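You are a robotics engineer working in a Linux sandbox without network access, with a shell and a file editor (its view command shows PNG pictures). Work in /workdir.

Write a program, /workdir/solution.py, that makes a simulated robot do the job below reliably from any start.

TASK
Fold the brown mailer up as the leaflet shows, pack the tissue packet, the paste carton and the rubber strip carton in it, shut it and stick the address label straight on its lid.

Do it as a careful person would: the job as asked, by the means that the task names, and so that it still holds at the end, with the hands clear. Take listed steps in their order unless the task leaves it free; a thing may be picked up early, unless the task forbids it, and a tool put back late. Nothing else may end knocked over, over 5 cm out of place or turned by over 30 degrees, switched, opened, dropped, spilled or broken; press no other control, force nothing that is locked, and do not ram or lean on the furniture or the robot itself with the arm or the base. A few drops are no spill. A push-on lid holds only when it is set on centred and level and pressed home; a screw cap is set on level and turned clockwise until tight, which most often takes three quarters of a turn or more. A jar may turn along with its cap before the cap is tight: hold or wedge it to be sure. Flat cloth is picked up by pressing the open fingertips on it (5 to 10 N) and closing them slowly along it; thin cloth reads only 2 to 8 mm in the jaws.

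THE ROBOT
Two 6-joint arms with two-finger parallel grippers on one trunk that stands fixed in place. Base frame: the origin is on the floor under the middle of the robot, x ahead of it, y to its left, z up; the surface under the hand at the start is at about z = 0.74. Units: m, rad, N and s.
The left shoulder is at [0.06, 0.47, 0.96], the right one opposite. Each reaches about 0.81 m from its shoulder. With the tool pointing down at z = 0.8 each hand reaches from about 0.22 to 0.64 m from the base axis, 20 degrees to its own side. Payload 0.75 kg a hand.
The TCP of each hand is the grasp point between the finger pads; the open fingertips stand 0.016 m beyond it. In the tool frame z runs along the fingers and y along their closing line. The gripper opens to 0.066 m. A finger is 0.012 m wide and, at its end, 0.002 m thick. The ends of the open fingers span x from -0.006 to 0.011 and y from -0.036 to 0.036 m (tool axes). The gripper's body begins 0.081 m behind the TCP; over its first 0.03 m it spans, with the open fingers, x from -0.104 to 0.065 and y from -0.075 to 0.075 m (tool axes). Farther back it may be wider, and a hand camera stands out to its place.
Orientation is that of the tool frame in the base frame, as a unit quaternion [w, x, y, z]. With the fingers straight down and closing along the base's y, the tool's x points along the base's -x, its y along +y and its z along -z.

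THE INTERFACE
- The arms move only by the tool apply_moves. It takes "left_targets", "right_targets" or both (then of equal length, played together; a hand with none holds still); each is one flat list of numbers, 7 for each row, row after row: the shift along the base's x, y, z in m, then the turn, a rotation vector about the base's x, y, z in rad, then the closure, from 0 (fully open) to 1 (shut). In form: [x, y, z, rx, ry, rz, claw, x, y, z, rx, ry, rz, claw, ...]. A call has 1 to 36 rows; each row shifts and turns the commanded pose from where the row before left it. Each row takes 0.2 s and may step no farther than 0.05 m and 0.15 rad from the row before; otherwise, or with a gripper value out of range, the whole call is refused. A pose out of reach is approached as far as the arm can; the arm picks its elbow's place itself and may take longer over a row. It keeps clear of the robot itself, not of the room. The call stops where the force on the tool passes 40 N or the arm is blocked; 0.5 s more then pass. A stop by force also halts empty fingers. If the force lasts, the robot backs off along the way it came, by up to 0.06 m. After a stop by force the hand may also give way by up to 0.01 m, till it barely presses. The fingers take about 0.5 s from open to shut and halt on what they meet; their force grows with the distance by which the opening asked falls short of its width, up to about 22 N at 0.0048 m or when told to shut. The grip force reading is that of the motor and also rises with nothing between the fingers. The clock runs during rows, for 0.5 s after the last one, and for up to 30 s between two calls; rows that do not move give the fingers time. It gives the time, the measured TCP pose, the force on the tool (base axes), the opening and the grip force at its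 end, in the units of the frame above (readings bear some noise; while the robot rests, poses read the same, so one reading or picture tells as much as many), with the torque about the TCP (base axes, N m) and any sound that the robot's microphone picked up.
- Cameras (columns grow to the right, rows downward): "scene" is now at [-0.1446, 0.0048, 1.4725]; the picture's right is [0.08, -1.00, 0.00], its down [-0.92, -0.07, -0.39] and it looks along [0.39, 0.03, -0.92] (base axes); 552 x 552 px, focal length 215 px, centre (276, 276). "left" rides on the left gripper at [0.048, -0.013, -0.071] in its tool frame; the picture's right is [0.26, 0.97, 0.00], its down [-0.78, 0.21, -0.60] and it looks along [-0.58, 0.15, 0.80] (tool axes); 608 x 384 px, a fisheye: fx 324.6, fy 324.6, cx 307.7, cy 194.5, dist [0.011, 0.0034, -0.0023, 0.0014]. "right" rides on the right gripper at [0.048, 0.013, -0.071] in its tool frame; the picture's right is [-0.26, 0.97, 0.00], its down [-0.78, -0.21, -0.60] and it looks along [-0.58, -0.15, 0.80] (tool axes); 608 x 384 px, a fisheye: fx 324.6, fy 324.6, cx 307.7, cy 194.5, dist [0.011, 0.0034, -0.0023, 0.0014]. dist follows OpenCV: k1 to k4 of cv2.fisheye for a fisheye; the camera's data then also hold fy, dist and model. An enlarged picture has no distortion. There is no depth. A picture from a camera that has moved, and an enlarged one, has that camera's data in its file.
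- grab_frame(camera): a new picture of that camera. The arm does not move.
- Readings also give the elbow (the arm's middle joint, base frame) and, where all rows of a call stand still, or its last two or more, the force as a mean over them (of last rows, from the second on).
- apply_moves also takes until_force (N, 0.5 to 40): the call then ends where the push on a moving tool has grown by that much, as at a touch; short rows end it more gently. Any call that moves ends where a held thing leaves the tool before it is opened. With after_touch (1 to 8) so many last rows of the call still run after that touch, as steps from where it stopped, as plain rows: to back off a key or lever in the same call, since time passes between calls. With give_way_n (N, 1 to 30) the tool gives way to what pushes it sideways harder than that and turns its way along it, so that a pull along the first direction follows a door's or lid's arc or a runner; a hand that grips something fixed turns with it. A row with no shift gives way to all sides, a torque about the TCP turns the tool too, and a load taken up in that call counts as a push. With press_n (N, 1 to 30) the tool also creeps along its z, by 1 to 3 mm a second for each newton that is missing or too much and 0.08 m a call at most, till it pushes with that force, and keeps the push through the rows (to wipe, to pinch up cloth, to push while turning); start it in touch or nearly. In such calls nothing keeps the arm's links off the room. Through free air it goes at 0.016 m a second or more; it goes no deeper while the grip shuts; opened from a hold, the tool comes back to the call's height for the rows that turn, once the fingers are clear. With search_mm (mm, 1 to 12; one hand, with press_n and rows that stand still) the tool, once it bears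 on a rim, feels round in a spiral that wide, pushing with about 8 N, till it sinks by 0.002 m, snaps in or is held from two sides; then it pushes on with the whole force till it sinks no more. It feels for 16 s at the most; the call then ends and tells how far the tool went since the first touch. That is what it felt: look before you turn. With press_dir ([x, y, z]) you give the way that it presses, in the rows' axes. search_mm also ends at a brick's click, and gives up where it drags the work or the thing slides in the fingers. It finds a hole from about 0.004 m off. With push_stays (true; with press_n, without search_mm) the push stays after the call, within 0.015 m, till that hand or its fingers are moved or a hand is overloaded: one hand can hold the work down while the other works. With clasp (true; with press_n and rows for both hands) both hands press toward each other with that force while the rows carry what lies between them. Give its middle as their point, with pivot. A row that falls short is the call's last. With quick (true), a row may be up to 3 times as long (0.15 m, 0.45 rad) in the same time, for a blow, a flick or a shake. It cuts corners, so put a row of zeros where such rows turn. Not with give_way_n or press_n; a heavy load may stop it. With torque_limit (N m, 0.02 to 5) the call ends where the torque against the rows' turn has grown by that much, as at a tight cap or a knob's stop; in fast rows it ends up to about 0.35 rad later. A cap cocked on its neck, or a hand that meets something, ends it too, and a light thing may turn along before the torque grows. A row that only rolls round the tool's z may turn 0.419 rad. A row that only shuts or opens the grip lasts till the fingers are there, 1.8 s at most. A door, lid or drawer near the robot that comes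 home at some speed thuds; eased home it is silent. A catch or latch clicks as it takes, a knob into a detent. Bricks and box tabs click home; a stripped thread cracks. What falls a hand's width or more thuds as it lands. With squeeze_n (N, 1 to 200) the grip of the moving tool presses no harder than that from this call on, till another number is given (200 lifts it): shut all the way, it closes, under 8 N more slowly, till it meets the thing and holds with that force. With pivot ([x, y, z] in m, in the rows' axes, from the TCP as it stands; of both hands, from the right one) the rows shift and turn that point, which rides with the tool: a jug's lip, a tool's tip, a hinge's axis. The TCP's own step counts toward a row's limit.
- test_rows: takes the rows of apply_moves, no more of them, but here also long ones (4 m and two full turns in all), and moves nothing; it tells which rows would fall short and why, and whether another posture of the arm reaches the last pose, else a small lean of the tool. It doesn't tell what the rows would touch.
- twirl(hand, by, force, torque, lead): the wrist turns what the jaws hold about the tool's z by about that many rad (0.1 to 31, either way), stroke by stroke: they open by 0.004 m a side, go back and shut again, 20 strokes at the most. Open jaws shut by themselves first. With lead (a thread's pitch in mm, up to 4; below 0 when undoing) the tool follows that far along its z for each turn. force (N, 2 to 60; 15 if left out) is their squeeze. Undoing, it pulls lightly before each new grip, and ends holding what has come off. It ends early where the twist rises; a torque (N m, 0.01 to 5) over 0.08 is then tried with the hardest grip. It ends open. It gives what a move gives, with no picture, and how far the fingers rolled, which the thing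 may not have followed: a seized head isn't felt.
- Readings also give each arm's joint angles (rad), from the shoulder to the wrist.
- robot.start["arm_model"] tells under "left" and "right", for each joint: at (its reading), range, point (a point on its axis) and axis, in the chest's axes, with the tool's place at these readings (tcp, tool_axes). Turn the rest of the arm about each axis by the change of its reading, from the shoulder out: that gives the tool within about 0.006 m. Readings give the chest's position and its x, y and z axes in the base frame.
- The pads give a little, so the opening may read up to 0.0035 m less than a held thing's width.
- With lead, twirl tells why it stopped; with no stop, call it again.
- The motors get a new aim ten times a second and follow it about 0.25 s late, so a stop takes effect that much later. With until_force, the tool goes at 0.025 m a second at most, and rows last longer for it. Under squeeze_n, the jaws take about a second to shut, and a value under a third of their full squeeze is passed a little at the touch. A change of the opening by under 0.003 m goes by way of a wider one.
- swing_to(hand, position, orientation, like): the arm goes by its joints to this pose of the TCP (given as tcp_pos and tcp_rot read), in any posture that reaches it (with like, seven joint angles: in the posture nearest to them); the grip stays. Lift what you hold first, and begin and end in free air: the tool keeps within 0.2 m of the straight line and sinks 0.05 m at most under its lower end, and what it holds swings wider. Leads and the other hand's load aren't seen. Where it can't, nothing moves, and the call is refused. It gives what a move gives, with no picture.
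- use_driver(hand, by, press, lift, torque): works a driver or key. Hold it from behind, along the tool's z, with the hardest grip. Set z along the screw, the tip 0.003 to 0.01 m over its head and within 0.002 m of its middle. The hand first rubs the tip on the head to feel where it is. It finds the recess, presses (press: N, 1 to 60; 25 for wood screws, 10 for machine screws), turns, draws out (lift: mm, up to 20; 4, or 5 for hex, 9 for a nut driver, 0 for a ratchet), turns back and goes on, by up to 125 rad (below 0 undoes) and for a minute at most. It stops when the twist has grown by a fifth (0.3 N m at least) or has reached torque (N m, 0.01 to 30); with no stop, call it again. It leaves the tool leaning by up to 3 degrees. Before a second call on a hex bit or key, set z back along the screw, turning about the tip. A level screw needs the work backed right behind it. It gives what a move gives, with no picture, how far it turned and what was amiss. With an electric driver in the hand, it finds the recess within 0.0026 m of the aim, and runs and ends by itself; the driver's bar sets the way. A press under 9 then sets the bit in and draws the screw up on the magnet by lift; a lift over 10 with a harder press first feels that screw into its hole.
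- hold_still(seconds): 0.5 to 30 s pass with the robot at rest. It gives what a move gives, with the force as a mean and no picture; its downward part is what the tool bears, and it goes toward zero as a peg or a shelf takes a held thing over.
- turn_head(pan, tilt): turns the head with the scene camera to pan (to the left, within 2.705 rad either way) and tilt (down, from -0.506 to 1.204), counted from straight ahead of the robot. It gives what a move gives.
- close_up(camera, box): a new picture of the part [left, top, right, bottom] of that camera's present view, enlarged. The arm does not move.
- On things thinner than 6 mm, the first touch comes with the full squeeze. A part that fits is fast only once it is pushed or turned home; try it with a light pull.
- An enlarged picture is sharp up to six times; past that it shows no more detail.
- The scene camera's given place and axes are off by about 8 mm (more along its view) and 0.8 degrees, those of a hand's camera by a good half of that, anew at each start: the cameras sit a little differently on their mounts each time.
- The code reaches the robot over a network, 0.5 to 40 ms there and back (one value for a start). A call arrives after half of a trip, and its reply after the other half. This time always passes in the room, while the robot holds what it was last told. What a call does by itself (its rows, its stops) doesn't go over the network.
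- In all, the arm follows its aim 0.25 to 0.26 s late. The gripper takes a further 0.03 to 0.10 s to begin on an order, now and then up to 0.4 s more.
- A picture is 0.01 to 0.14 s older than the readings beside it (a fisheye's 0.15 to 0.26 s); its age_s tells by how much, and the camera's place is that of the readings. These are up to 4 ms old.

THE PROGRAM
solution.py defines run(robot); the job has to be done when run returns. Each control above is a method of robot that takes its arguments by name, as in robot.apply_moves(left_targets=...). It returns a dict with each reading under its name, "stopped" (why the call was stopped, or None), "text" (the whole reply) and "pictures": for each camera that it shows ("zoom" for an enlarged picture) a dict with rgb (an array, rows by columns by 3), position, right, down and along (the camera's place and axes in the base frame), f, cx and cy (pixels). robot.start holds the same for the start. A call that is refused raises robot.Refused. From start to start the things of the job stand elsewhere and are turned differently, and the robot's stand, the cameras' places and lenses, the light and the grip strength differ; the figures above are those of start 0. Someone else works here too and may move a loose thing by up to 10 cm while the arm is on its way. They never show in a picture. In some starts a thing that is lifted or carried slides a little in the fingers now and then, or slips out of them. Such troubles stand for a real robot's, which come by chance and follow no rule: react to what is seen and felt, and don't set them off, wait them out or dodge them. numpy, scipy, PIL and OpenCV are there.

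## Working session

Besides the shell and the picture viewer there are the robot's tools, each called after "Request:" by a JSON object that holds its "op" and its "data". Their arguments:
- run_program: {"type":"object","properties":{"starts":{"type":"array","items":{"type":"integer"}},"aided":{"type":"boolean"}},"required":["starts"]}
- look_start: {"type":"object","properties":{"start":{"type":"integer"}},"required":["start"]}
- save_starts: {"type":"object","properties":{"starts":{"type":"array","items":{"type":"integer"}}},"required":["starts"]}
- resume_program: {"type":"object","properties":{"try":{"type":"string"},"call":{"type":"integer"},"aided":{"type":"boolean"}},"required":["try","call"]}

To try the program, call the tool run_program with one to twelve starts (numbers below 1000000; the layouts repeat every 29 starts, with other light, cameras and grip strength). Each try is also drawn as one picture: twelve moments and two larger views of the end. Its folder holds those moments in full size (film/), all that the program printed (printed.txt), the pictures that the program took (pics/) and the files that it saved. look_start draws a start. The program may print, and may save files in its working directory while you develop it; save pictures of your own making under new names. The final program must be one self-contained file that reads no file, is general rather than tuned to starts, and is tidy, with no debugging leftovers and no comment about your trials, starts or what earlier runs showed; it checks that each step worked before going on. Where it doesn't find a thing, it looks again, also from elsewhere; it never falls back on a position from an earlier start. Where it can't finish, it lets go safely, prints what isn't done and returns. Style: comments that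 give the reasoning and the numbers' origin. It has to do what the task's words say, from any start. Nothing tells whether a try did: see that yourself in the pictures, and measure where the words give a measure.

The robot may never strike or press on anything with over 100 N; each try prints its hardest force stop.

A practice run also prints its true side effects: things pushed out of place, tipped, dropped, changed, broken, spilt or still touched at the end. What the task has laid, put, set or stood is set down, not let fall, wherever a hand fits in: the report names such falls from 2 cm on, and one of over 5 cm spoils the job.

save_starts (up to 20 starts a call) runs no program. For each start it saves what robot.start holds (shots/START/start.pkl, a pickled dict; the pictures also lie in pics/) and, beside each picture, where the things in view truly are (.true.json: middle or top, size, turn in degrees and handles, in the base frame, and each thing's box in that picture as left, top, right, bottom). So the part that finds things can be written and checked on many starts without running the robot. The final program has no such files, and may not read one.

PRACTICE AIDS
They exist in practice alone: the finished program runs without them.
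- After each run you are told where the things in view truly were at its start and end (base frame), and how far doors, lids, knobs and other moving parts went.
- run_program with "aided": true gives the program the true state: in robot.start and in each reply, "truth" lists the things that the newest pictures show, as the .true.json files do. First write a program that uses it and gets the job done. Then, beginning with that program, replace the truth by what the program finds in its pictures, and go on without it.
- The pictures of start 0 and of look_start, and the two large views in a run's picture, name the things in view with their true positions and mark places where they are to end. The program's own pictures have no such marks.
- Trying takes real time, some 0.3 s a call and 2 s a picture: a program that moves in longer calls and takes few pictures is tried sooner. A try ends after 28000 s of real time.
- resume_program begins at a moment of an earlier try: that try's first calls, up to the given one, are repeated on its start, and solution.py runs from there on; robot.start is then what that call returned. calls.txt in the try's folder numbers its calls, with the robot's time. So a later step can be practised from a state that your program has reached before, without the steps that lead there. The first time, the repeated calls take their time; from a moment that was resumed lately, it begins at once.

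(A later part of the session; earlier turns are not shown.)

```bash
cd /workdir && cat src/b_vision.py src/c_mailer.py src/c_view_mailer.py src/e_watch.py
```

```text
# ---------------------------------------------------------------- pictures

class View:
    """A picture with its camera's place and axes (columns: right, down, along)."""

    def __init__(self, data):
        self.rgb = np.asarray(data["rgb"])
        self.place = np.array(data["position"], float)
        self.axes = Rotation.from_matrix(np.array([data["right"], data["down"], data["along"]]).T).as_matrix()
        self.f = np.array([data["f"], data.get("fy", data["f"])])
        self.centre = np.array([data["cx"], data["cy"]]) - 0.5
        self.dist = data.get("dist")
        self.size = np.array(self.rgb.shape[1::-1])
        self.smooth = cv2.GaussianBlur(self.rgb.astype(np.float32), (0, 0), 0.7)

    def project(self, points, nudge=None):
        """Pixels of points; `nudge` shifts and turns the camera first."""
        place, axes = self.place, self.axes
        if nudge is not None:
            place, axes = place + nudge[:3], turn(nudge[3:6]) @ axes
        P = (points - place) @ axes
        if self.dist is None:
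            scale = 1 / np.maximum(P[..., 2], 1e-3)
        else:
            r = np.maximum(np.hypot(P[..., 0], P[..., 1]), 1e-9)
            angle = np.arctan2(r, P[..., 2])
            scale = angle * np.polyval([*self.dist[::-1], 1], angle**2) / r
        return P[..., :2] * scale[..., None] * self.f + self.centre

    def shift(self, nudge):
        self.place, self.axes = self.place + nudge[:3], turn(nudge[3:6]) @ self.axes

    def plan(self, frame, xs, ys, z):
        """The picture's colours on a level grid of a frame, and the grid's points."""
        points = frame(np.stack(np.meshgrid(xs, ys, [z], indexing="ij"), -1)[:, :, 0])
        at = self.project(points)
        return self.colours(at) * self.holds(at)[..., None], points

    def holds(self, pixels):
        return np.all((pixels > 1) & (pixels < self.size - 2), axis=-1)

    def colours(self, pixels):
        at = [pixels[..., 1], pixels[..., 0]]
        return np.stack([map_coordinates(self.smooth[..., c], at, order=1, mode="nearest") for c in range(3)], -1)

    def find_edges(self, points, along, inner, reach, strength):
        """Seek each model edge point up to `reach` pixels across its edge.

        `inner` holds points on the thing's side of the edge. strength(far in, in, out, far out)
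        rates a place by the colours beside it. Gives: found, pixel, outward normal.
        """
        at = self.project(points)
        tangent = self.project(points + along * 1e-4) - at
        normal = tangent[:, ::-1] * [1, -1] / np.maximum(np.linalg.norm(tangent, axis=1), 1e-9)[:, None]
        normal *= np.sign(np.sum((at - self.project(inner)) * normal, axis=1))[:, None]
        s = np.arange(-reach - 2.5, reach + 2.6, 0.5)
        line = at[:, None] + normal[:, None] * s[:, None]
        c = self.colours(line)
        score = strength(c[:, :-10], c[:, 4:-6], c[:, 6:-4], c[:, 10:]) * self.holds(line[:, 5:-5])
        k = np.clip(score.argmax(1), 1, score.shape[1] - 2)
        a, b, d = (score[np.arange(len(k)), k + j] for j in (-1, 0, 1))
        peak = s[5:-5][k] + 0.5 * np.clip(0.5 * (a - d) / np.minimum(a - 2 * b + d, -1e-6), -1, 1)
        return b > 6, at + normal * peak[:, None], normal


def cardness(c):
    """1 on card and wood, -1 on the grey-green mat, 0 on other things, from deep shade to glare."""
    r, g, b = np.moveaxis(c, -1, 0)
    return ((r > g - 2) & (r > 1.15 * b + 15)) * 1.0 - ((g > 1.12 * r + 3) & (r > 0.45 * g) & (b < g))


def card_on_mat(far_in, inside, outside, far_out):
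    return (inside[..., 0] - outside[..., 0]) * (cardness(far_in) > 0) * (cardness(far_out) < 0)


def dark_on_light(far_in, inside, outside, far_out):
    return (outside.max(-1) - inside.max(-1)) * (far_in.max(-1) < 0.6 * far_out.max(-1)) * (far_out.max(-1) > 90)


def robust_fit(residuals, spread, scale, start=None, pull=None):
    """Gauss-Newton with outliers damped beyond `scale` and a prior of this spread about `pull`.

    Gives the unknowns, the residuals, and the information matrix of the data alone.
    """
    spread = np.asarray(spread, float)
    x = np.zeros(len(spread)) if start is None else np.array(start, float)
    pull = np.zeros(len(spread)) if pull is None else pull
    for _ in range(4):
        r = residuals(x)
        J = np.column_stack([(residuals(x + d) - r) / 1e-6 for d in np.eye(len(x)) * 1e-6])
        JW = J.T / (1 + (r / scale) ** 2)
        x = x - np.linalg.solve(JW @ J + np.diag(spread**-2), JW @ r + (x - pull) / spread**2)
    return x, residuals(x), JW @ J


def fit_camera(view, points, along, inner, strength, reaches, spread):
    """Move the view's camera until the model's edges lie on the picture's.

    Gives the number of edge points that agree within a pixel, and the information matrix.
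    """
    moved = np.zeros(6)
    for reach in reaches:
        found, at, normal = view.find_edges(points, along, inner, reach, strength)
        if found.sum() < 12:
            return 0, None
        across = lambda x: np.sum((view.project(points[found], x) - at[found]) * normal[found], axis=1)
        x, r, information = robust_fit(across, spread, max(0.7, reach / 4), pull=-moved)
        view.shift(x)
        moved += x
    return int(np.sum(abs(r) < 1)), information


# ---------------------------------------------------------------- the flat blank

MAT_Z = 0.749
CARD = 2.6     # mm
# Left half of the blank's outline in mm from the floor panel's middle, measured in rectified
# pictures, in pieces that run with the card on their right. The last two are the slot's sides.
OUTLINE = [
    [(-102.9, 90), (-102, 108), (-87.3, 133.1), (-54.2, 133.1)],
    [(-48.8, 128), (-48.8, 151)],
    [(-44.8, 153), (-41.8, 213.7), (-10, 213.7)],
    [(10, 213.7), (41.8, 213.7), (44.8, 153)],
    [(48.8, 151), (48.8, 128)],
    [(54.2, 133.1), (87.3, 133.1), (102, 108), (102.9, 90)],
    [(110, 92), (115.5, 103), (122, 110.9), (131, 119.3), (147.2, 130.7), (173.2, 130.7), (190.3, 82)],
    [(197, 77.4), (226, 77.4)],
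    [(-11, 84.3), (11, 84.3)],
    [(11, 88.9), (-11, 88.9)]]


class Frame:
    """A frame that lies on the mat; its own coordinates are in mm, z up from the mat."""

    def __init__(self, x, y, yaw=0.0):
        self.origin, self.yaw, self.axes = np.array([x, y, MAT_Z]), yaw, Rz(yaw)

    def __call__(self, *xyz):
        local = np.asarray(xyz[0] if len(xyz) == 1 else xyz, float)
        return self.origin + local @ self.axes.T * MM

    def local(self, points):
        return (points - self.origin) @ self.axes / MM


def outline_edges(frame):
    """Points every 3 mm on the flat blank's upper edge, their tangents, and points just inside."""
    rows = []
    for piece in OUTLINE:
        for a, b in zip(np.array(piece), np.array(piece[1:])):
            length, t = np.linalg.norm(b - a), unit(b - a)
            for s in np.linspace(2.5, length - 2.5, max(1, int((length - 4) / 3))):
                p = a + t * s
                rows.append([[*p, CARD], [*(p + t), CARD], [p[0] + t[1], p[1] - t[0], CARD]])
    rows = frame(np.concatenate([rows, np.array(rows) * [1, -1, 1]]))
    return rows[:, 0], (rows[:, 1] - rows[:, 0]) / MM, rows[:, 2]


def outline_match(view, frame, margin, nudges):
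    """For each nudge of the camera, how much card lies inside the outline and mat outside it."""
    points, _, inner = (v[::3] for v in outline_edges(frame))
    kind = cardness(view.smooth)
    scores = []
    for nudge in nudges:
        total = 0
        for sign in (1, -1):
            at = view.project(points + (inner - points) * margin * sign, nudge)
            at = at[view.holds(at)].round().astype(int)
            total += sign * kind[at[:, 1], at[:, 0]].sum()
        scores.append(total)
    return np.array(scores)


def finger_edges(gap):
    """Points on the outlines of both fingers as their camera sees them, in tool axes.

    The tip's corners and the edges' slopes were triangulated from pictures at several openings.
    """
    rows = []
    for s in (1, -1):
        y = gap / 2
        for start, way, lengths in (((8.4 * MM, y, 16 * MM), (-1, 0, 0), np.linspace(1.5, 8.3, 8)),
                                    ((-1.4 * MM, y, 16 * MM), (-0.356, 0.098, -1), np.linspace(2, 35, 16)),
                                    ((8.4 * MM, y + 2 * MM, 16 * MM), (0.203, 0.429, -1), np.linspace(2, 30, 16))):
            for length in lengths * MM:
                rows.append(np.array([start + np.array(way) * length, unit(way), (2 * MM, y + 4 * MM, -5 * MM)]) * [1, s, 1])
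    return tuple(np.array(rows).transpose(1, 0, 2))


# ---------------------------------------------------------------- the mailer's panels

def mailer_panels():
    """name: (parent, a point on its crease, the crease's axis, outline), all on the flat blank in mm."""
    across = lambda x0, x1, y: [(x0, -y), (x1, -y), (x1, y), (x0, y)]
    panels = {
        "floor": (None, None, None, across(-47.5, 47.5, 93)),
        "front": ("floor", (-47.5, 0), (0, 1), across(-104.6, -47.5, 90)),
        "back": ("floor", (47.5, 0), (0, -1), across(47.5, 105.6, 90)),
        "lid": ("back", (105.6, 0), (0, -1), across(105.6, 197, 82)),
        "tuck": ("lid", (197, 0), (0, -1), [(197, -77.4), (228, -77.4), (243, -70), (250, -55), (250, 55), (243, 70),
                                            (228, 77.4), (197, 77.4)])}
    ear = [(50.5, 90), (102.9, 90), (102, 108), (87.3, 133.1), (54.2, 133.1)]
    wing = [(108, 82), (190.3, 82), (173.2, 130.7), (147.2, 130.7), (131, 119.3), (122, 110.9), (115.5, 103), (110, 92)]
    for name, s in (("left", 1), ("right", -1)):
        for part, parent, y, outline in (
                ("front ear", "front", 90, [(-x, y) for x, y in ear]), ("back ear", "back", 90, ear), ("wing", "lid", 82, wing),
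                ("outer", "floor", 93, [(-48.8, 93), (48.8, 93), (48.8, 151), (-48.8, 151)]),
                ("top", name + " outer", 151, [(-47, 151), (47, 151), (47, 158), (-47, 158)]),
                ("inner", name + " top", 158, [(-44.8, 158), (44.8, 158), (41.8, 213.7), (-41.8, 213.7)])):
            panels[f"{name} {part}"] = parent, (0, y * s), (s, 0), [(x, y * s) for x, y in outline]
    return panels


PANELS = mailer_panels()


def folded(panel, angles):
    """Rotation and shift (mm) that carry a panel from the flat blank to where these angles (degrees) put it."""
    parent, on_crease, axis, _ = PANELS[panel]
    if parent is None:
        return np.eye(3), np.zeros(3)
    R, t = folded(parent, angles)
    p, bend = np.r_[on_crease, CARD / 2], turn(np.r_[axis, 0] * rad(angles.get(panel, 0)))
    return R @ bend, t + R @ (p - bend @ p)


def on_panel(panel, angles, points):
    R, t = folded(panel, angles)
    return np.asarray(points, float) @ R.T + t


# ---------------------------------------------------------------- the other things (mm)

GOODS = {"tissue packet": (120, 30, 16), "paste carton": (84, 26, 18), "rubber strip carton": (52, 40, 16)}
LABEL = (45, 76)
LABEL_Z = 75  # on its feeder


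def footprint(name, frame):
    """Points along the outline of one of the goods."""
    along = np.linspace(-0.5, 0.5, 9)
    return frame(np.array([p for a in along for b in (-0.5, 0.5) for p in ([a, b, 0], [b, a, 0])]) * GOODS[name])


def apart(name, frame, points):
    """How far (mm) points lie outside a thing's outline."""
    return (abs(frame.local(points)) - np.array(GOODS[name]) / 2)[:, :2].max(1)


CREASES = list(PANELS)[1:]
MAILER = Shape([(panel[3], 0, CARD) for panel in PANELS.values()], 7)


def mailer_poses(box, angles):
    axes, origins = map(np.array, zip(*(folded(name, angles) for name in PANELS)))
    return box.axes @ axes, box(origins)


def crease_of_points():
    """For each of the mailer's edge points the number of the crease that it lies on, or -1 on a cut edge."""
    names, crease = list(PANELS), np.full(len(MAILER.points), -1)
    for k, name in enumerate(CREASES):
        parent, on_crease, axis, outline = PANELS[name]
        along, span = MAILER.points[:, :2] @ axis, np.array(outline) @ axis
        crease[np.isin(MAILER.slab, [names.index(name), names.index(parent)]) & (along > span.min()) & (along < span.max())
               & (abs((MAILER.points[:, :2] - on_crease) @ axis[::-1]) < 0.5)] = k
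    return crease


CREASE_OF = crease_of_points()


def edge_weights(angles):
    """A crease shows only as far as it is folded, and it is counted from both its panels."""
    return np.array([min(abs(angles.get(name, 0)) / 60, 1) * 0.6 for name in CREASES] + [1])[CREASE_OF]


def fit_mailer(outlines, box, expected, seen, reach, swing):
    """The mailer's frame and angles that best explain a picture, and the mean evidence along its outline.

    `seen` holds the angles of the last look, `expected` those that the hands should have left since.
    """
    expected = {name: expected.get(name, 0) for name in CREASES}
    angles, levers = dict(expected), {"back": 200, "lid": 145, "outer": 120, "top": 62}

    def merit(trial):
        # A panel stays at its expected angle unless some 50 pixels of outline speak against that.
        surprise = sum(1 - 1 / (1 + ((trial[name] - expected[name]) / 25) ** 2) for name in CREASES)
        return outlines.rate(MAILER, mailer_poses(box, trial), edge_weights(trial))[0] - 40 * surprise

    for first in (True, False):
        box = outlines.slide(MAILER, lambda frame: mailer_poses(frame, angles), box, reach, swing, edge_weights(angles))
        for name in CREASES:
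            side, part = name.split()[0], name.split()[-1]
            # Steps that move the panel's far end by 3.5 mm; a side flap's three creases are first tried together.
            # A crease that has set doesn't unfold again by much, and the walls stop at about square.
            least = max(-16 if part in ("ear", "wing") else -2, min(expected[name], seen.get(name, 0)) - 30)
            trials = [{name: a} for a in np.arange(least, 113 if part in ("ear", "wing", "tuck", "inner") else 96, 200 / levers.get(part, 52))]
            if first and part == "outer":
                trials += [{name: a, side + " top": b, side + " inner": c} for a in range(0, 97, 4) for b in (0, 40, 85) for c in (0, 30, 60, 90)]
            angles = max([angles] + [{**angles, **trial} for trial in trials], key=merit)
        x = outlines.refine(MAILER, lambda x: mailer_poses(Frame(*x[:3]), dict(zip(CREASES, x[3:]))), [*box.origin[:2], box.yaw, *angles.values()],
                            [0.01, 0.01, 0.1] + [3] * len(CREASES), edge_weights(angles))
        box, angles, reach, swing = Frame(*x[:3]), dict(zip(CREASES, x[3:])), 9, 3
    evidence, length = outlines.rate(MAILER, mailer_poses(box, angles), edge_weights(angles), outlines.fine)
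    return box, angles, evidence / length


# ---------------------------------------------------------------- finding things

def whiteness(c):
    """Blue is what tells white from card, wood and mat: they reach 165 in glare, white paper gives 215 and more."""
    return np.minimum(c[..., 0], c[..., 2]) - np.maximum(c[..., 0] - c[..., 2] - 25, 0)


# The colour that only that thing bears, on seven tenths of its length: yellow, white, red.
# In the two ratios card, wood and mat reach 0.35 at most, and the things give 0.5 and more.
KEY_COLOUR = {"tissue packet": lambda c: c[..., 1] - c[..., 2] - 2 * np.maximum(0.85 * c[..., 0] - c[..., 1], 0) > 0.4 * (c[..., 1] + 20),
              "paste carton": lambda c: whiteness(c) > 185,
              "rubber strip carton": lambda c: c[..., 0] - c[..., 1] > 0.42 * (c[..., 0] + 20)}


def patch(mask, points):
    """Area (samples) and frame of a grid's largest patch, of those that end short of its far and left edges."""
    count, labels = cv2.connectedComponents(cv2.morphologyEx(np.uint8(mask), cv2.MORPH_CLOSE, np.ones((3, 3))))
    areas = np.bincount(labels.ravel()) * ~np.isin(np.arange(count), [0, *labels[-1], *labels[:, -1]])
    return areas.max(), Frame(*points[labels == areas.argmax()].mean(0)[:2])


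class Watcher(Cell):

    def view_of(self, frame, half, z=0):
        return self.scene_view(frame([[half, half, z], [half, -half, z], [-half, half, z], [-half, -half, z]]))

    def look(self, *arms):
        """Draw these hands back (both if none is named) and find the mailer's place and folds; farther afield if need be."""
        self.park(*arms)
        box = self.box
        corners = np.concatenate([on_panel(name, self.angles, np.c_[panel[3], np.zeros(len(panel[3]))]) for name, panel in PANELS.items()])
        for reach, swing in ((24, 12), (125, 35), (24, 12)):
            view = self.scene_view(box(np.concatenate([corners + [reach * i, reach * j, 0] for i in (1, -1) for j in (1, -1)])))
            found, angles, evidence = fit_mailer(Outlines(view, hands=True), box, self.angles, self.seen, reach, swing)
            self.evidence = evidence
            if reach > 100:
                box = found
            elif evidence > 0.5:
                self.box, self.angles, self.seen = found, angles, dict(angles)
                return
        raise Failed("the mailer can't be made out")

    def find_leaflet(self):
        """The leaflet's foot is where the table behind the mat first turns white."""
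        xs, ys = np.arange(262, 420, 2), np.arange(-200, 201, 20)
        colours, points = self.view_of(Frame(*self.blank(330, 0, 0)[:2]), 240).plan(self.blank, xs, ys, -9)
        white = whiteness(colours)
        white = white > (np.percentile(white, 90) + np.median(white[:3])) / 2
        foot = xs[white.argmax(0)][white.any(0)]
        if len(foot) > 8:
            slope, at = theilslopes(foot, ys[white.any(0)])[:2]
            self.leaflet = Frame(*self.blank(at, 0, 0)[:2], self.blank.yaw - np.arctan(slope))

    def find_goods(self):
        """Find each of the goods by its colour; those that aren't in the mailer are measured in a closer view."""
        board = self.blank([[x, y, 0] for x in (-160, 290) for y in (-200, 480)])
        colours, points = self.scene_view(board).plan(self.blank, np.arange(-160, 291, 2), np.arange(-200, 481, 2), 16)
        self.goods = {}
        for name, size in GOODS.items():
            area, near = patch(KEY_COLOUR[name](colours), points)
            if area < 30:
                raise Failed(f"the {name} is nowhere to be seen")
            if self.angles.get("front", 0) < 60 or np.any(abs(self.box.local(near.origin)[:2]) > [47, 85]):
                self.goods[name] = Outlines(self.view_of(near, 100)).locate(block(size), near, size[0] * 0.15 + 10, 90)[0]

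    def spot(self, name):
        """Measure a thing from the hand that is about to take it, which cancels that arm's errors."""
        at, evidence = Outlines(self.hand_view(self.left)).locate(block(GOODS[name]), self.goods[name], 14, 9)
        if evidence < 0.6:
            raise Blocked(f"the {name} isn't where it was")
        self.goods[name] = at

    def find_white(self, around, reach, z, tilt=0):
        """The label's frame within `reach` mm of this one, as the head sees it at height z; None if it isn't there."""
        view, span = self.view_of(around, reach + 30, z), np.arange(-reach, reach, 2)
        colours, points = view.plan(around, span, span, z)
        area, near = patch(whiteness(colours) > 175, points)
        self.lastwhite = area, 0
        if area < 300:     # of the whole label's 850
            return None
        at, evidence = Outlines(view).locate(block((*LABEL, 0.2)), Frame(*near.origin[:2], around.yaw), 15, 45, z, tilt)
        self.lastwhite = area, evidence
        return at

    def find_label(self):
        """The label on its feeder, which stands to the right of where the blank lay."""
        self.label = self.find_white(Frame(*self.blank(70, -320, 0)[:2], self.blank.yaw), 120, LABEL_Z)

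    def spot_label(self):
        at, evidence = Outlines(self.hand_view(self.right)).locate(block((*LABEL, 0.2)), self.label, 14, 9, LABEL_Z)
        if evidence < 0.4:
            raise Blocked("the label isn't where it was")
        self.label = at
```

```bash
cd /workdir && cat src/c_shapes.py src/d_space.py src/e_calib.py
```

```text
# ---------------------------------------------------------------- fitting shapes to pictures

def half_planes(outline):
    """Rows (a, b, c) such that a x + b y + c is the distance outside each side of a convex outline."""
    a = np.array(outline, float)
    edge = np.roll(a, -1, 0) - a
    normal = edge[:, ::-1] * [1, -1] / np.linalg.norm(edge, axis=1)[:, None]
    normal *= np.sign(np.sum((a - a.mean(0)) * normal, axis=1))[:, None]
    return np.c_[normal, -np.sum(a * normal, axis=1)]


class Shape:
    """Convex slabs (outline, bottom, top; mm) with points along their edges. Poses are axes and origins, one for each slab."""

    def __init__(self, slabs, spacing):
        rows = []
        for k, (outline, *faces) in enumerate(slabs):
            corners = np.array(outline, float)
            for a, b, side in zip(corners, np.roll(corners, -1, 0), half_planes(outline)):
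                n = int(np.linalg.norm(b - a) / spacing) + 1
                rows += [[k, *(a + (b - a) * (j + 0.5) / n), z, *((b - a) / n), 0, *side, up, *corners.mean(0), np.mean(faces)]
                         for j in range(n) for z, up in zip(faces, (-1, 1))]
        slab, self.points, self.steps, self.sides, up, self.middles = np.split(np.array(rows), [1, 4, 7, 10, 11], axis=1)
        self.slab, self.up = slab[:, 0].astype(int), up[:, 0]
        self.bounds = np.array([np.resize(half_planes(s[0]), (8, 3)) for s in slabs])
        self.level = np.array([np.mean(s[1:]) for s in slabs])

    def placed(self, poses, chosen, local):
        axes, origins = poses
        return np.einsum("nij,nj->ni", axes[self.slab[chosen]], local[chosen]) * MM + origins[self.slab[chosen]]

    def seen(self, poses, eye):
        """The points on the slabs' outlines as seen from `eye` that no other slab hides."""
        axes, origins = poses
        eyes = np.einsum("kji,kj->ki", axes, eye - origins) / MM
        own = eyes[self.slab]
        chosen = np.flatnonzero((np.sum(own[:, :2] * self.sides[:, :2], axis=1) + self.sides[:, 2] > 0)
                                != ((own[:, 2] - self.points[:, 2]) * self.up > 0))
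        local = (self.placed(poses, chosen, self.points) - origins[:, None]) @ axes / MM
        ray = eyes[:, None] - local
        part = (self.level[:, None] - local[..., 2]) / ray[..., 2]
        slab, point = np.nonzero((part > 0.002) & (part < 1) & (np.arange(len(axes))[:, None] != self.slab[chosen]))
        crossing = local[slab, point, :2] + ray[slab, point, :2] * part[slab, point, None]
        within = (np.einsum("nij,nj->ni", self.bounds[slab, :, :2], crossing) + self.bounds[slab, :, 2]).max(1) < 0
        return np.delete(chosen, point[within])


class Outlines:
    """A picture's evidence, as rough log-odds, for a thing's outline at each pixel and in each of 16 directions."""

    def __init__(self, view, hands=False):
        self.view, kind = view, cardness(view.smooth)
        gx, gy = (cv2.Sobel(np.log(view.smooth + 15), -1, *d) / 8 for d in ((1, 0), (0, 1)))
        xx, xy, yy = (cv2.GaussianBlur(p.mean(-1), (0, 0), 0.6) for p in (gx * gx, gx * gy, gy * gy))
        mat = cv2.GaussianBlur(np.float32(kind < 0), (0, 0), 0.7)
        # Nothing can be told under a hand: a broad dark patch that is neither card nor mat.
        hand = cv2.morphologyEx(np.uint8((kind == 0) & (view.smooth.max(-1) < 95)), cv2.MORPH_OPEN, np.ones((5, 5)))
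        known = np.pad(1 - hands * cv2.dilate(hand, np.ones((9, 9)))[1:-1, 1:-1], 1)
        fine = []
        for a in np.arange(16) * np.pi / 8:
            c, s = np.cos(a), np.sin(a)
            across, along = (np.sqrt(abs(xx * u * u + 2 * xy * u * v + yy * v * v)) for u, v in ((c, s), (-s, c)))
            outside, inside = (cv2.warpAffine(mat, np.array([[1, 0, -d * c], [0, 1, -d * s]]), mat.shape[::-1]) for d in (1.5, -1.5))
            contrast = np.maximum(across - 0.7 * along, 0)
            fine.append((contrast / (contrast + 0.04) * 1.5 - 0.45 + outside - 1.5 * inside) * known)
        self.fine = np.float32(fine)
        self.coarse = np.array([cv2.dilate(f, np.ones((5, 5))) - 0.2 * known for f in self.fine]) * 0.7 + self.fine * 0.3

    def marks(self, shape, poses, chosen):
        """Pixels of the chosen points, their outward normals, the number of that direction, and their lengths."""
        at, ahead, middle = (self.view.project(shape.placed(poses, chosen, p)) for p in (shape.points, shape.points + shape.steps, shape.middles))
        length = np.linalg.norm(ahead - at, axis=1)
        normal = (ahead - at)[:, ::-1] * [1, -1] / np.maximum(length, 1e-9)[:, None]
        normal *= np.where(np.sum((at - middle) * normal, axis=1) < 0, -1, 1)[:, None]
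        return at, normal, np.round(np.arctan2(normal[:, 1], normal[:, 0]) * 8 / np.pi).astype(int) % 16, length

    def lookup(self, table, way, at):
        x, y = np.moveaxis(np.clip(at + 0.5, 0, self.view.size - 1).astype(int), -1, 0)
        return table[way, y, x]

    def rate(self, shape, poses, weights=None, table=None):
        """Summed evidence along the outline that these poses would show, and that outline's length (pixels)."""
        chosen = shape.seen(poses, self.view.place)
        at, _, way, length = self.marks(shape, poses, chosen)
        length = length if weights is None else length * weights[chosen]
        return self.lookup(self.coarse if table is None else table, way, at) @ length, length.sum()

    def slide(self, shape, poses_at, frame, reach, swing, weights=None):
        """The frame within `reach` mm and `swing` degrees of the given one where the shape fits best."""
        step = 3.3 * np.linalg.norm(frame.origin - self.view.place) / self.view.f[0] / MM
        steps = lambda most, step: np.arange(-(most // step), most // step + 1) * step
        shifts = np.stack(np.meshgrid(steps(reach, step), steps(reach, step), [0]), -1).reshape(-1, 3) * MM
        best = -np.inf, frame
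        for yaw in frame.yaw + steps(rad(swing), 1.5 * step / np.linalg.norm(shape.points, axis=1).max()):
            poses = poses_at(Frame(*frame.origin[:2], yaw))
            chosen = shape.seen(poses, self.view.place)[::2]
            _, _, way, length = self.marks(shape, poses, chosen)
            at = self.view.project(shape.placed(poses, chosen, shape.points) + shifts[:, None])
            scores = self.lookup(self.coarse, way, at) @ (length if weights is None else length * weights[chosen])
            if scores.max() > best[0]:
                best = scores.max(), Frame(*(frame.origin + shifts[scores.argmax()])[:2], yaw)
        return best[1]

    def refine(self, shape, poses_of, x, spread, weights=None, reaches=(4, 2.5, 1.5)):
        """Least squares on the unknowns x, against the best evidence within `reaches` pixels across each edge."""
        start = np.array(x, float)
        for reach in reaches:
            chosen = shape.seen(poses_of(x), self.view.place)
            at, normal, way, length = self.marks(shape, poses_of(x), chosen)
            s = np.arange(-reach, reach + 0.1, 0.25)
            line = at[:, None] + normal[:, None] * s[:, None]
            found = map_coordinates(self.fine, [way[:, None] + 0 * s, line[..., 1], line[..., 0]], order=1) - 0.2 * (s / reach) ** 2
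            at = line[np.arange(len(at)), found.argmax(1)]
            trust = np.sqrt(np.clip(found.max(1), 0, 1) * length / 8 * (1 if weights is None else weights[chosen]))
            across = lambda x: np.sum((self.view.project(shape.placed(poses_of(x), chosen, shape.points)) - at) * normal, axis=1) * trust
            x = robust_fit(across, spread, max(0.7, reach / 3), x, start)[0]
        return x

    def locate(self, shape, frame, reach, swing, z=0, tilt=0):
        """A single slab's frame near the given one, and the mean evidence along its outline. A tilt (rad) is fitted too."""
        poses = lambda at, tilt=tilt: ((at.axes @ Rx(tilt))[None], at(0, 0, z)[None])
        frame = self.slide(shape, poses, frame, reach, swing)
        x = self.refine(shape, lambda x: poses(Frame(*x[:3]), x[3]), [*frame.origin[:2], frame.yaw, tilt], [0.01, 0.01, 0.2, 0.2 if tilt else 1e-4])
        evidence, length = self.rate(shape, poses(Frame(*x[:3]), x[3]), table=self.fine)
        return Frame(*x[:3]), evidence / length


def block(size, spacing=3):
    x, y, height = size
    return Shape([(np.array([(-x, -y), (x, -y), (x, y), (-x, y)]) / 2, 0, height)], spacing)


# ---------------------------------------------------------------- free moves

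def hand_balls(side, gap):
    """Balls (x, y, z, radius in tool axes) that cover fingers, rail, wrist and both cameras."""
    balls = [(x, s * (gap / MM / 2 + y), z, r) for s in (1, -1) for x, y, z, r in (
        (3.5, 1, 12, 5), (2.5, 4, 2, 8), (1, 8, -14, 13), (0, 13, -34, 19), (0, 16, -58, 23))]
    balls += [(-2, y, -86, 20) for y in range(-60, 61, 20)] + [(0, 0, z, 34) for z in (-145, -175, -205)]
    balls += [(-14, 0, -112, 32), (-52, 0, -122, 22), (-88, 0, -117, 33), (52, -13 * side, -82, 14), (32, -13 * side, -86, 10)]
    return np.array(balls) * MM


def arm_balls(side, q, balls):
    tcp, R, _, at = forward(side, q)
    forearm = np.linspace(at[3], at[2], 7)[1:]
    return np.r_[tcp + balls[:, :3] @ R.T, forearm], np.r_[balls[:, 3], [0.036] * 6]


class Room:
    """What a hand must keep clear of, as convex slabs: axes, origin, outline and half thickness."""

    def __init__(self, slabs, balls):
        self.balls = balls
        self.axes, self.origin, self.half = (np.array([s[k] for s in slabs]) for k in (0, 1, 3))
        self.sides = np.array([np.resize(half_planes(s[2]), (8, 3)) for s in slabs])

    def clearance(self, centres, radii):
        local = (centres - self.origin[:, None]) @ self.axes / MM
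        beside = (local[..., :2] @ self.sides[..., :2].transpose(0, 2, 1) + self.sides[:, None, :, 2]).max(-1)
        apart = np.hypot(np.maximum(beside, 0), np.maximum(abs(local[..., 2]) - self.half[:, None], 0)) * MM
        other = np.linalg.norm(centres - self.balls[0][:, None], axis=-1) - self.balls[1][:, None]
        return (np.minimum(apart.min(0), other.min(0)) - radii).min()


class Mover(Rig):
    """Moves through free air that go round the mailer, the feeder, the leaflet and the other arm."""

    def __init__(self, robot):
        super().__init__(robot)
        self.blank = None      # where the blank lay at first
        self.box = None        # where the mailer's floor is now
        self.leaflet = None    # frame at the leaflet's foot
        self.angles = {}       # how far each crease is folded, in degrees
        self.seen = {}         # the same, as the last look had it
        self.goods = {}        # frames of the goods that lie outside the mailer
        self.label = None      # frame under the label while it is on its feeder

    def other(self, arm):
        return self.left if arm is self.right else self.right

    def room(self, arm):
        B, slabs = self.box, []
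        for name, (_, _, _, outline) in PANELS.items():
            R, t = folded(name, self.angles)
            slabs.append((B.axes @ R, B(R @ [0, 0, CARD / 2] + t), outline, CARD / 2))
        # Blocks (frame, x, y, top): the bench, the feeder behind its label, the goods.
        feeder = self.label or Frame(*self.blank(70, -320, 0)[:2])
        blocks = [(self.blank, (-900, 900), (-900, 900), 0), (feeder, (-22, 115), (-52, 52), 80)]
        blocks += [(at, *(np.outer(GOODS[name][:2], [-0.5, 0.5])), 20) for name, at in self.goods.items() if name != self.carried]
        for frame, (x0, x1), (y0, y1), top in blocks:
            slabs.append((frame.axes, frame(0, 0, top - 200), [(x0, y0), (x1, y0), (x1, y1), (x0, y1)], 200))
        # The leaflet leans back from its foot by a quarter of its height.
        foot = self.leaflet or Frame(*self.blank(275, 0, 0)[:2])
        slabs.append((foot.axes @ Ry(rad(-76)), foot(50, 0, 0), [(-20, -330), (300, -330), (300, 330), (-20, 330)], 48))
        slabs.append((np.eye(3), np.array([0, 0, PLATFORM_Z - 0.11]), [(-300, -900), (172, -900), (172, 900), (-300, 900)], 100))
        other = self.other(arm)
        return Room(slabs, arm_balls(other.side, other.q + other.offset, hand_balls(other.side, other.gap)))

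    def leeway(self, arm, tip, axes, gap):
        """How far the arm stays from everything in this pose."""
        q = arm.joints(tip, axes)
        return -1 if q is None else self.room(arm).clearance(*arm_balls(arm.side, q + arm.offset, hand_balls(arm.side, gap)))

    def pick(self, arm, choices, poses):
        """The first of the choices whose poses(choice) suit the arm and leave the hand's body clear, or else the best."""
        room, body, best = self.room(arm), hand_balls(arm.side, 0)[10:], (-np.inf, None)
        for choice in choices:
            rating = 0.35
            for tip, axes, *_ in poses(choice):
                rating = min(rating, arm.ease(tip, axes))
                if rating > 0:
                    # The balls stand some 4 mm proud of the hand.
                    rating = min(rating, 0.3 + 25 * room.clearance(*arm_balls(arm.side, arm.joints(tip, axes) + arm.offset, body)))
            if rating >= 0.35:
                return choice
            if rating > best[0]:
                best = rating, choice
        return best[1]

    def route(self, arm, start, end, balls):
        """Corners (joint angles) of a clear way: straight if it can be, else by one or two places drawn at random."""
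        room = self.room(arm)
        clearance = lambda q: room.clearance(*arm_balls(arm.side, q + arm.offset, balls))
        length = lambda a, b: np.linalg.norm((a - b) * [0.55, 0.5, 0.4, 0.15, 0.22, 0.12])
        ends = [(q, clearance(q) - 0.002) for q in (start, end)]

        def clear(a, b):
            n = int(length(a, b) / 0.008) + 2
            for k in np.argsort(np.arange(n) * 0.618 % 1)[::-1]:
                q = a + (b - a) * k / (n - 1)
                # 15 mm covers the corners that the arm cuts; less will do close to a tight start or end.
                if clearance(q) < min(0.015, *(c + 0.2 * length(q, e) for e, c in ends)):
                    return False
            return True

        if clear(start, end):
            return [start, end]
        random, trees = np.random.default_rng(0), ([[start]], [[end]])
        for k in range(600):
            near, far = trees[k % 2], trees[1 - k % 2]
            branch = near[random.integers(len(near)) if k > 60 else 0]
            tcp, R = forward(arm.side, branch[-1])[:2]
            step = random.normal(size=3) * 0.05 + (EZ * random.random() - R[:, 2] * random.random()) * 0.1
            q = inverse(arm.side, tcp + step, R, branch[-1])
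            if q is None:
                continue
            q[3:] += (far[0][0] - q)[3:] * random.random() ** 3
            if np.any(q < JOINT_LOW) or np.any(q > JOINT_HIGH) or q[4] < 0.35 or not clear(branch[-1], q):
                continue
            near.append(branch + [q])
            for other in sorted(far, key=lambda b: length(b[-1], q) + 0.05 * len(b))[:3]:
                if clear(q, other[-1]):
                    way = near[-1] + other[::-1]
                    return way[::-1] if k % 2 else way
        raise Failed(f"no clear way for the {arm.name} hand")

    def travel(self, arm, tip, axes, gap=None, carries=()):
        """A path to this pose that touches nothing on the way; `carries` are more balls in tool axes."""
        gap = arm.gap if gap is None else gap
        end = arm.joints(tip, axes)
        if end is None:
            raise Failed(f"the {arm.name} hand can't reach {np.round(tip, 3)}")
        way = self.route(arm, arm.goal_q, end, np.array([*hand_balls(arm.side, max(gap, arm.gap)), *carries]))
        path = Path(arm)
        for a, b in zip(way, way[1:]):
            poses = [forward(arm.side, q + arm.offset)[:2] for q in np.linspace(a, b, 41)]
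            cost = np.cumsum([0] + [max(np.linalg.norm(p[0] - o[0]) / 0.032, np.linalg.norm(rotvec(p[1] @ o[1].T)) / 0.125,
                                        abs(b - a).max() / 40 / 0.2) for o, p in zip(poses, poses[1:])])
            for k in np.interp(np.linspace(0, cost[-1], int(cost[-1]) + 2)[1:], cost, np.linspace(0, 1, 41)):
                tcp, R = forward(arm.side, a + (b - a) * k + arm.offset)[:2]
                path.to(tcp + R @ TIP, R, gap, push=0, steps=1)
            path.wait(1)
        return path

    def park(self, *arms):
        """Hands up and out to their own sides, where they hide nothing from the head."""
        for arm in arms or self.arms:
            tip = np.array([0.27, 0.43 * arm.side, 0.97])
            if np.linalg.norm(arm.goal - tip) > 0.01:
                self.play(self.travel(arm, tip, Rx(rad(-15 * arm.side)) @ DOWN), free=True)


# ---------------------------------------------------------------- calibration

def camera_pose(arm, q):
    tcp, R = forward(arm.side, q)[:2]
    return tcp + R @ arm.mount[0], R @ arm.mount[1]


class Cell(Mover):
    """The robot with its cameras and joints calibrated against the blank."""

    def __init__(self, robot):
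        super().__init__(robot)
        self.head = None       # the scene camera's calibrated place and axes
        self.head_view = None

    def hand_view(self, arm):
        view = self.picture(arm.name)
        view.place, view.axes = camera_pose(arm, arm.q + arm.offset)
        return view

    def scene_view(self, points):
        """An enlarged picture from the head that takes in these points."""
        at = self.head_view.project(np.asarray(points))
        half = np.clip(np.ptp(at, axis=0).max() / 2 + 2, 46, 275)     # 46: sixfold, the sharpest
        middle = np.clip((at.min(0) + at.max(0)) / 2, half, self.head_view.size - half)
        view = self.picture("scene", [*(middle - half), *(middle + half)])
        if self.head is not None:
            view.place, view.axes = self.head
        return view

    def aside(self, *arms):
        """Hands up and out to their own sides, where they hide nothing from the head."""
        paths = []
        for arm in arms or self.arms:
            path = Path(arm)
            path.by(EZ * max(0.0, 0.9 - arm.goal[2]))
            paths.append(path.to([0.27, 0.43 * arm.side, 0.97], Rx(rad(-15 * arm.side)) @ DOWN, speed=0.16))
        self.play(*paths, free=True)

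    def find_blank(self):
        """The blank's place as the uncalibrated head camera has it."""
        self.take(self.robot.turn_head(pan=0.0, tilt=0.95))
        self.head_view = self.picture("scene")
        frame = Frame(0.33, 0)
        for reach_x, reach_y, step, margin in ((0.2, 0.25, 0.008, 8), (0.012, 0.012, 0.002, 3)):
            view = self.scene_view([frame(-110 - reach_x / MM, 220 + reach_y / MM, 0),
                                    frame(255 + reach_x / MM, -220 - reach_y / MM, 0),
                                    frame(-110 - reach_x / MM, -220 - reach_y / MM, 0)])
            shifts = np.array([[x, y, 0, 0, 0, 0] for x in np.arange(-reach_x, reach_x, step)
                               for y in np.arange(-reach_y, reach_y, step)])
            best = shifts[outline_match(view, frame, margin, shifts).argmax()]
            frame = Frame(*(frame.origin - best[:3])[:2])
        place, axes = view.place, view.axes
        agree, _ = fit_camera(view, *outline_edges(frame), card_on_mat, (16, 10, 6, 3, 2),
                              [0.03, 0.03, 0.008, 0.015, 0.015, 0.2])
        if agree < 90:
            raise Failed("the flat mailer wasn't found")
        # Carry the fitted blank back into the frame of the camera's given pose.
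        back = axes @ view.axes.T
        origin = place + back @ (frame.origin - view.place)
        self.blank = self.box = Frame(origin[0], origin[1], np.arctan2(back[1, 0], back[0, 0]))

    def fit_mount(self, arm, view):
        """Find the hand camera's place on the hand from the outline of its open fingers; the best fit so far counts."""
        view.place, view.axes = nominal_mount(arm.side)
        axes = view.axes
        agree, _ = fit_camera(view, *finger_edges(arm.width), dark_on_light, (45, 35, 25, 15, 8, 4, 3), [0.015] * 3 + [0.012] * 3)
        # The mount is off by about half a degree: a fit that turns it much farther has caught a shadow's edge.
        if agree > arm.mount_fit and np.linalg.norm(rotvec(view.axes @ axes.T)) < 0.03:
            arm.mount, arm.mount_fit = (view.place, view.axes), agree

    def sight_blank(self, arm, first):
        """Joint readings, the hand camera's pose as the blank's outline gives it, and its certainty."""
        view = self.picture(arm.name)
        self.fit_mount(arm, view)
        view.place, view.axes = camera_pose(arm, arm.q + arm.offset)
        if first:
            # The wrist's roll may be read 6 degrees off: search before fitting.
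            tcp, R = forward(arm.side, arm.q + arm.offset)[:2]
            nudges = np.array([[*(tcp + turn(R[:, 2] * a) @ (view.place - tcp) - view.place + [x, y, 0]), *(R[:, 2] * a)]
                               for a in np.arange(-0.16, 0.17, 0.04) for x in np.arange(-0.035, 0.036, 0.007)
                               for y in np.arange(-0.035, 0.036, 0.007)])
            view.shift(nudges[outline_match(view, self.blank, 6, nudges).argmax()])
        agree, information = fit_camera(view, *outline_edges(self.blank), card_on_mat, (24, 16, 10, 6, 3, 3),
                                        [0.03] * 3 + [0.1] * 3)
        return (arm.q.copy(), view.place, view.axes, information) if agree >= 70 else None

    def solve_offsets(self, sights):
        """Joint offsets of both arms and the blank's true place that best explain the sights."""
        blank, terms = self.blank, []
        for k, arm in enumerate(self.arms):
            for q, place, axes, information in sights[arm.name]:
                # The picture's own doubt (0.4 px), and some 1.5 to 3 mrad of play in each joint.
                _, _, ax, at = forward(arm.side, q)
                J = np.r_[np.cross(ax, place - at).T, ax.T] * [0.001, 0.001, 0.001, 0.003, 0.003, 0.003]
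                doubt = 0.16 * np.linalg.inv(information + np.eye(6)) + J @ J.T
                terms.append((k, arm, q, place, axes, np.linalg.cholesky(np.linalg.inv(doubt)).T))

        def misfit(x):
            out = []
            for k, arm, q, place, axes, weight in terms:
                p, R = camera_pose(arm, q + x[6 * k:6 * k + 6])
                seen = blank.origin + [x[12], x[13], 0] + Rz(x[14]) @ (place - blank.origin)
                out.append(weight @ np.r_[seen - p, rotvec(Rz(x[14]) @ axes @ R.T)])
            return np.concatenate(out)

        x, r, _ = robust_fit(misfit, [0.01, 0.02, 0.02, 0.04, 0.04, 0.08] * 2 + [0.015, 0.015, 0.02], 3)
        return x, r

    def calibrate(self):
        """Look at the blank from working postures, and learn the arms' and cameras' errors from it."""
        for arm in self.arms:
            self.fit_mount(arm, View(self.robot.start["pictures"][arm.name]))
        self.aside()
        self.find_blank()
        sights = {arm.name: [] for arm in self.arms}
        # Tip (x, y, z in mm, y to the hand's own side), lean outward, lean forward, roll (degrees).
        postures = [(10, 130, 130, 25, 0, 0), (30, 115, 80, 30, 10, 30), (20, 110, 70, 45, 0, -30),
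                    (10, 120, 60, 30, -20, 70), (40, 110, 60, 35, 15, -75), (110, 110, 70, 35, -20, 0),
                    (-10, 125, 60, 15, 10, 10), (80, 120, 80, 50, -10, 45)]
        for x, y, z, out, ahead, roll in postures:
            paths = []
            for arm in self.arms:
                tip = self.blank(x, y * arm.side, z)
                poses = [(tip + [further, 0, higher], leaning(arm.side, out + more, -ahead, roll))
                         for higher in (0, 0.04) for further in (0, 0.03, 0.06) for more in (0, 10, -10, 20)]
                poses = [pose for pose in poses if self.leeway(arm, *pose, OPENING) > 0.012]
                tip, axes = arm.choose(poses, lambda pose: [pose]) if poses else (tip, None)
                if poses and arm.ease(tip, axes) > 0.2:
                    paths.append(self.travel(arm, tip, axes, OPENING))
            self.play(*paths, free=True)
            for arm in self.arms:
                sight = self.sight_blank(arm, first=not sights[arm.name])
                if sight:
                    sights[arm.name].append(sight)
            if any(sights.values()):
                found, misfit = self.solve_offsets(sights)
                for k, arm in enumerate(self.arms):
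                    arm.offset = found[6 * k:6 * k + 6]
                    arm.let_be()
        if any(len(sights[arm.name]) < 4 or arm.mount_fit < 55 for arm in self.arms):
            raise Failed("the hand cameras couldn't be calibrated on the mailer")
        self.sights, self.misfit = sights, misfit
        self.blank = self.box = Frame(*(self.blank.origin[:2] + found[12:14]), self.blank.yaw + found[14])
        self.park()
        self.calibrate_head()

    def calibrate_head(self):
        view = self.scene_view(self.blank([[-110, 220, 0], [-110, -220, 0], [255, 0, 0]]))
        shifts = np.array([[x, y, 0, 0, 0, 0] for x in np.arange(-0.04, 0.04, 0.003) for y in np.arange(-0.04, 0.04, 0.003)])
        view.shift(shifts[outline_match(view, self.blank, 4, shifts).argmax()])
        agree, _ = fit_camera(view, *outline_edges(self.blank), card_on_mat, (16, 10, 6, 3, 2), [0.04] * 3 + [0.06] * 3)
        if agree < 90:
            raise Failed("the head camera couldn't be calibrated on the mailer")
        self.head = self.head_view.place, self.head_view.axes = view.place, view.axes
```

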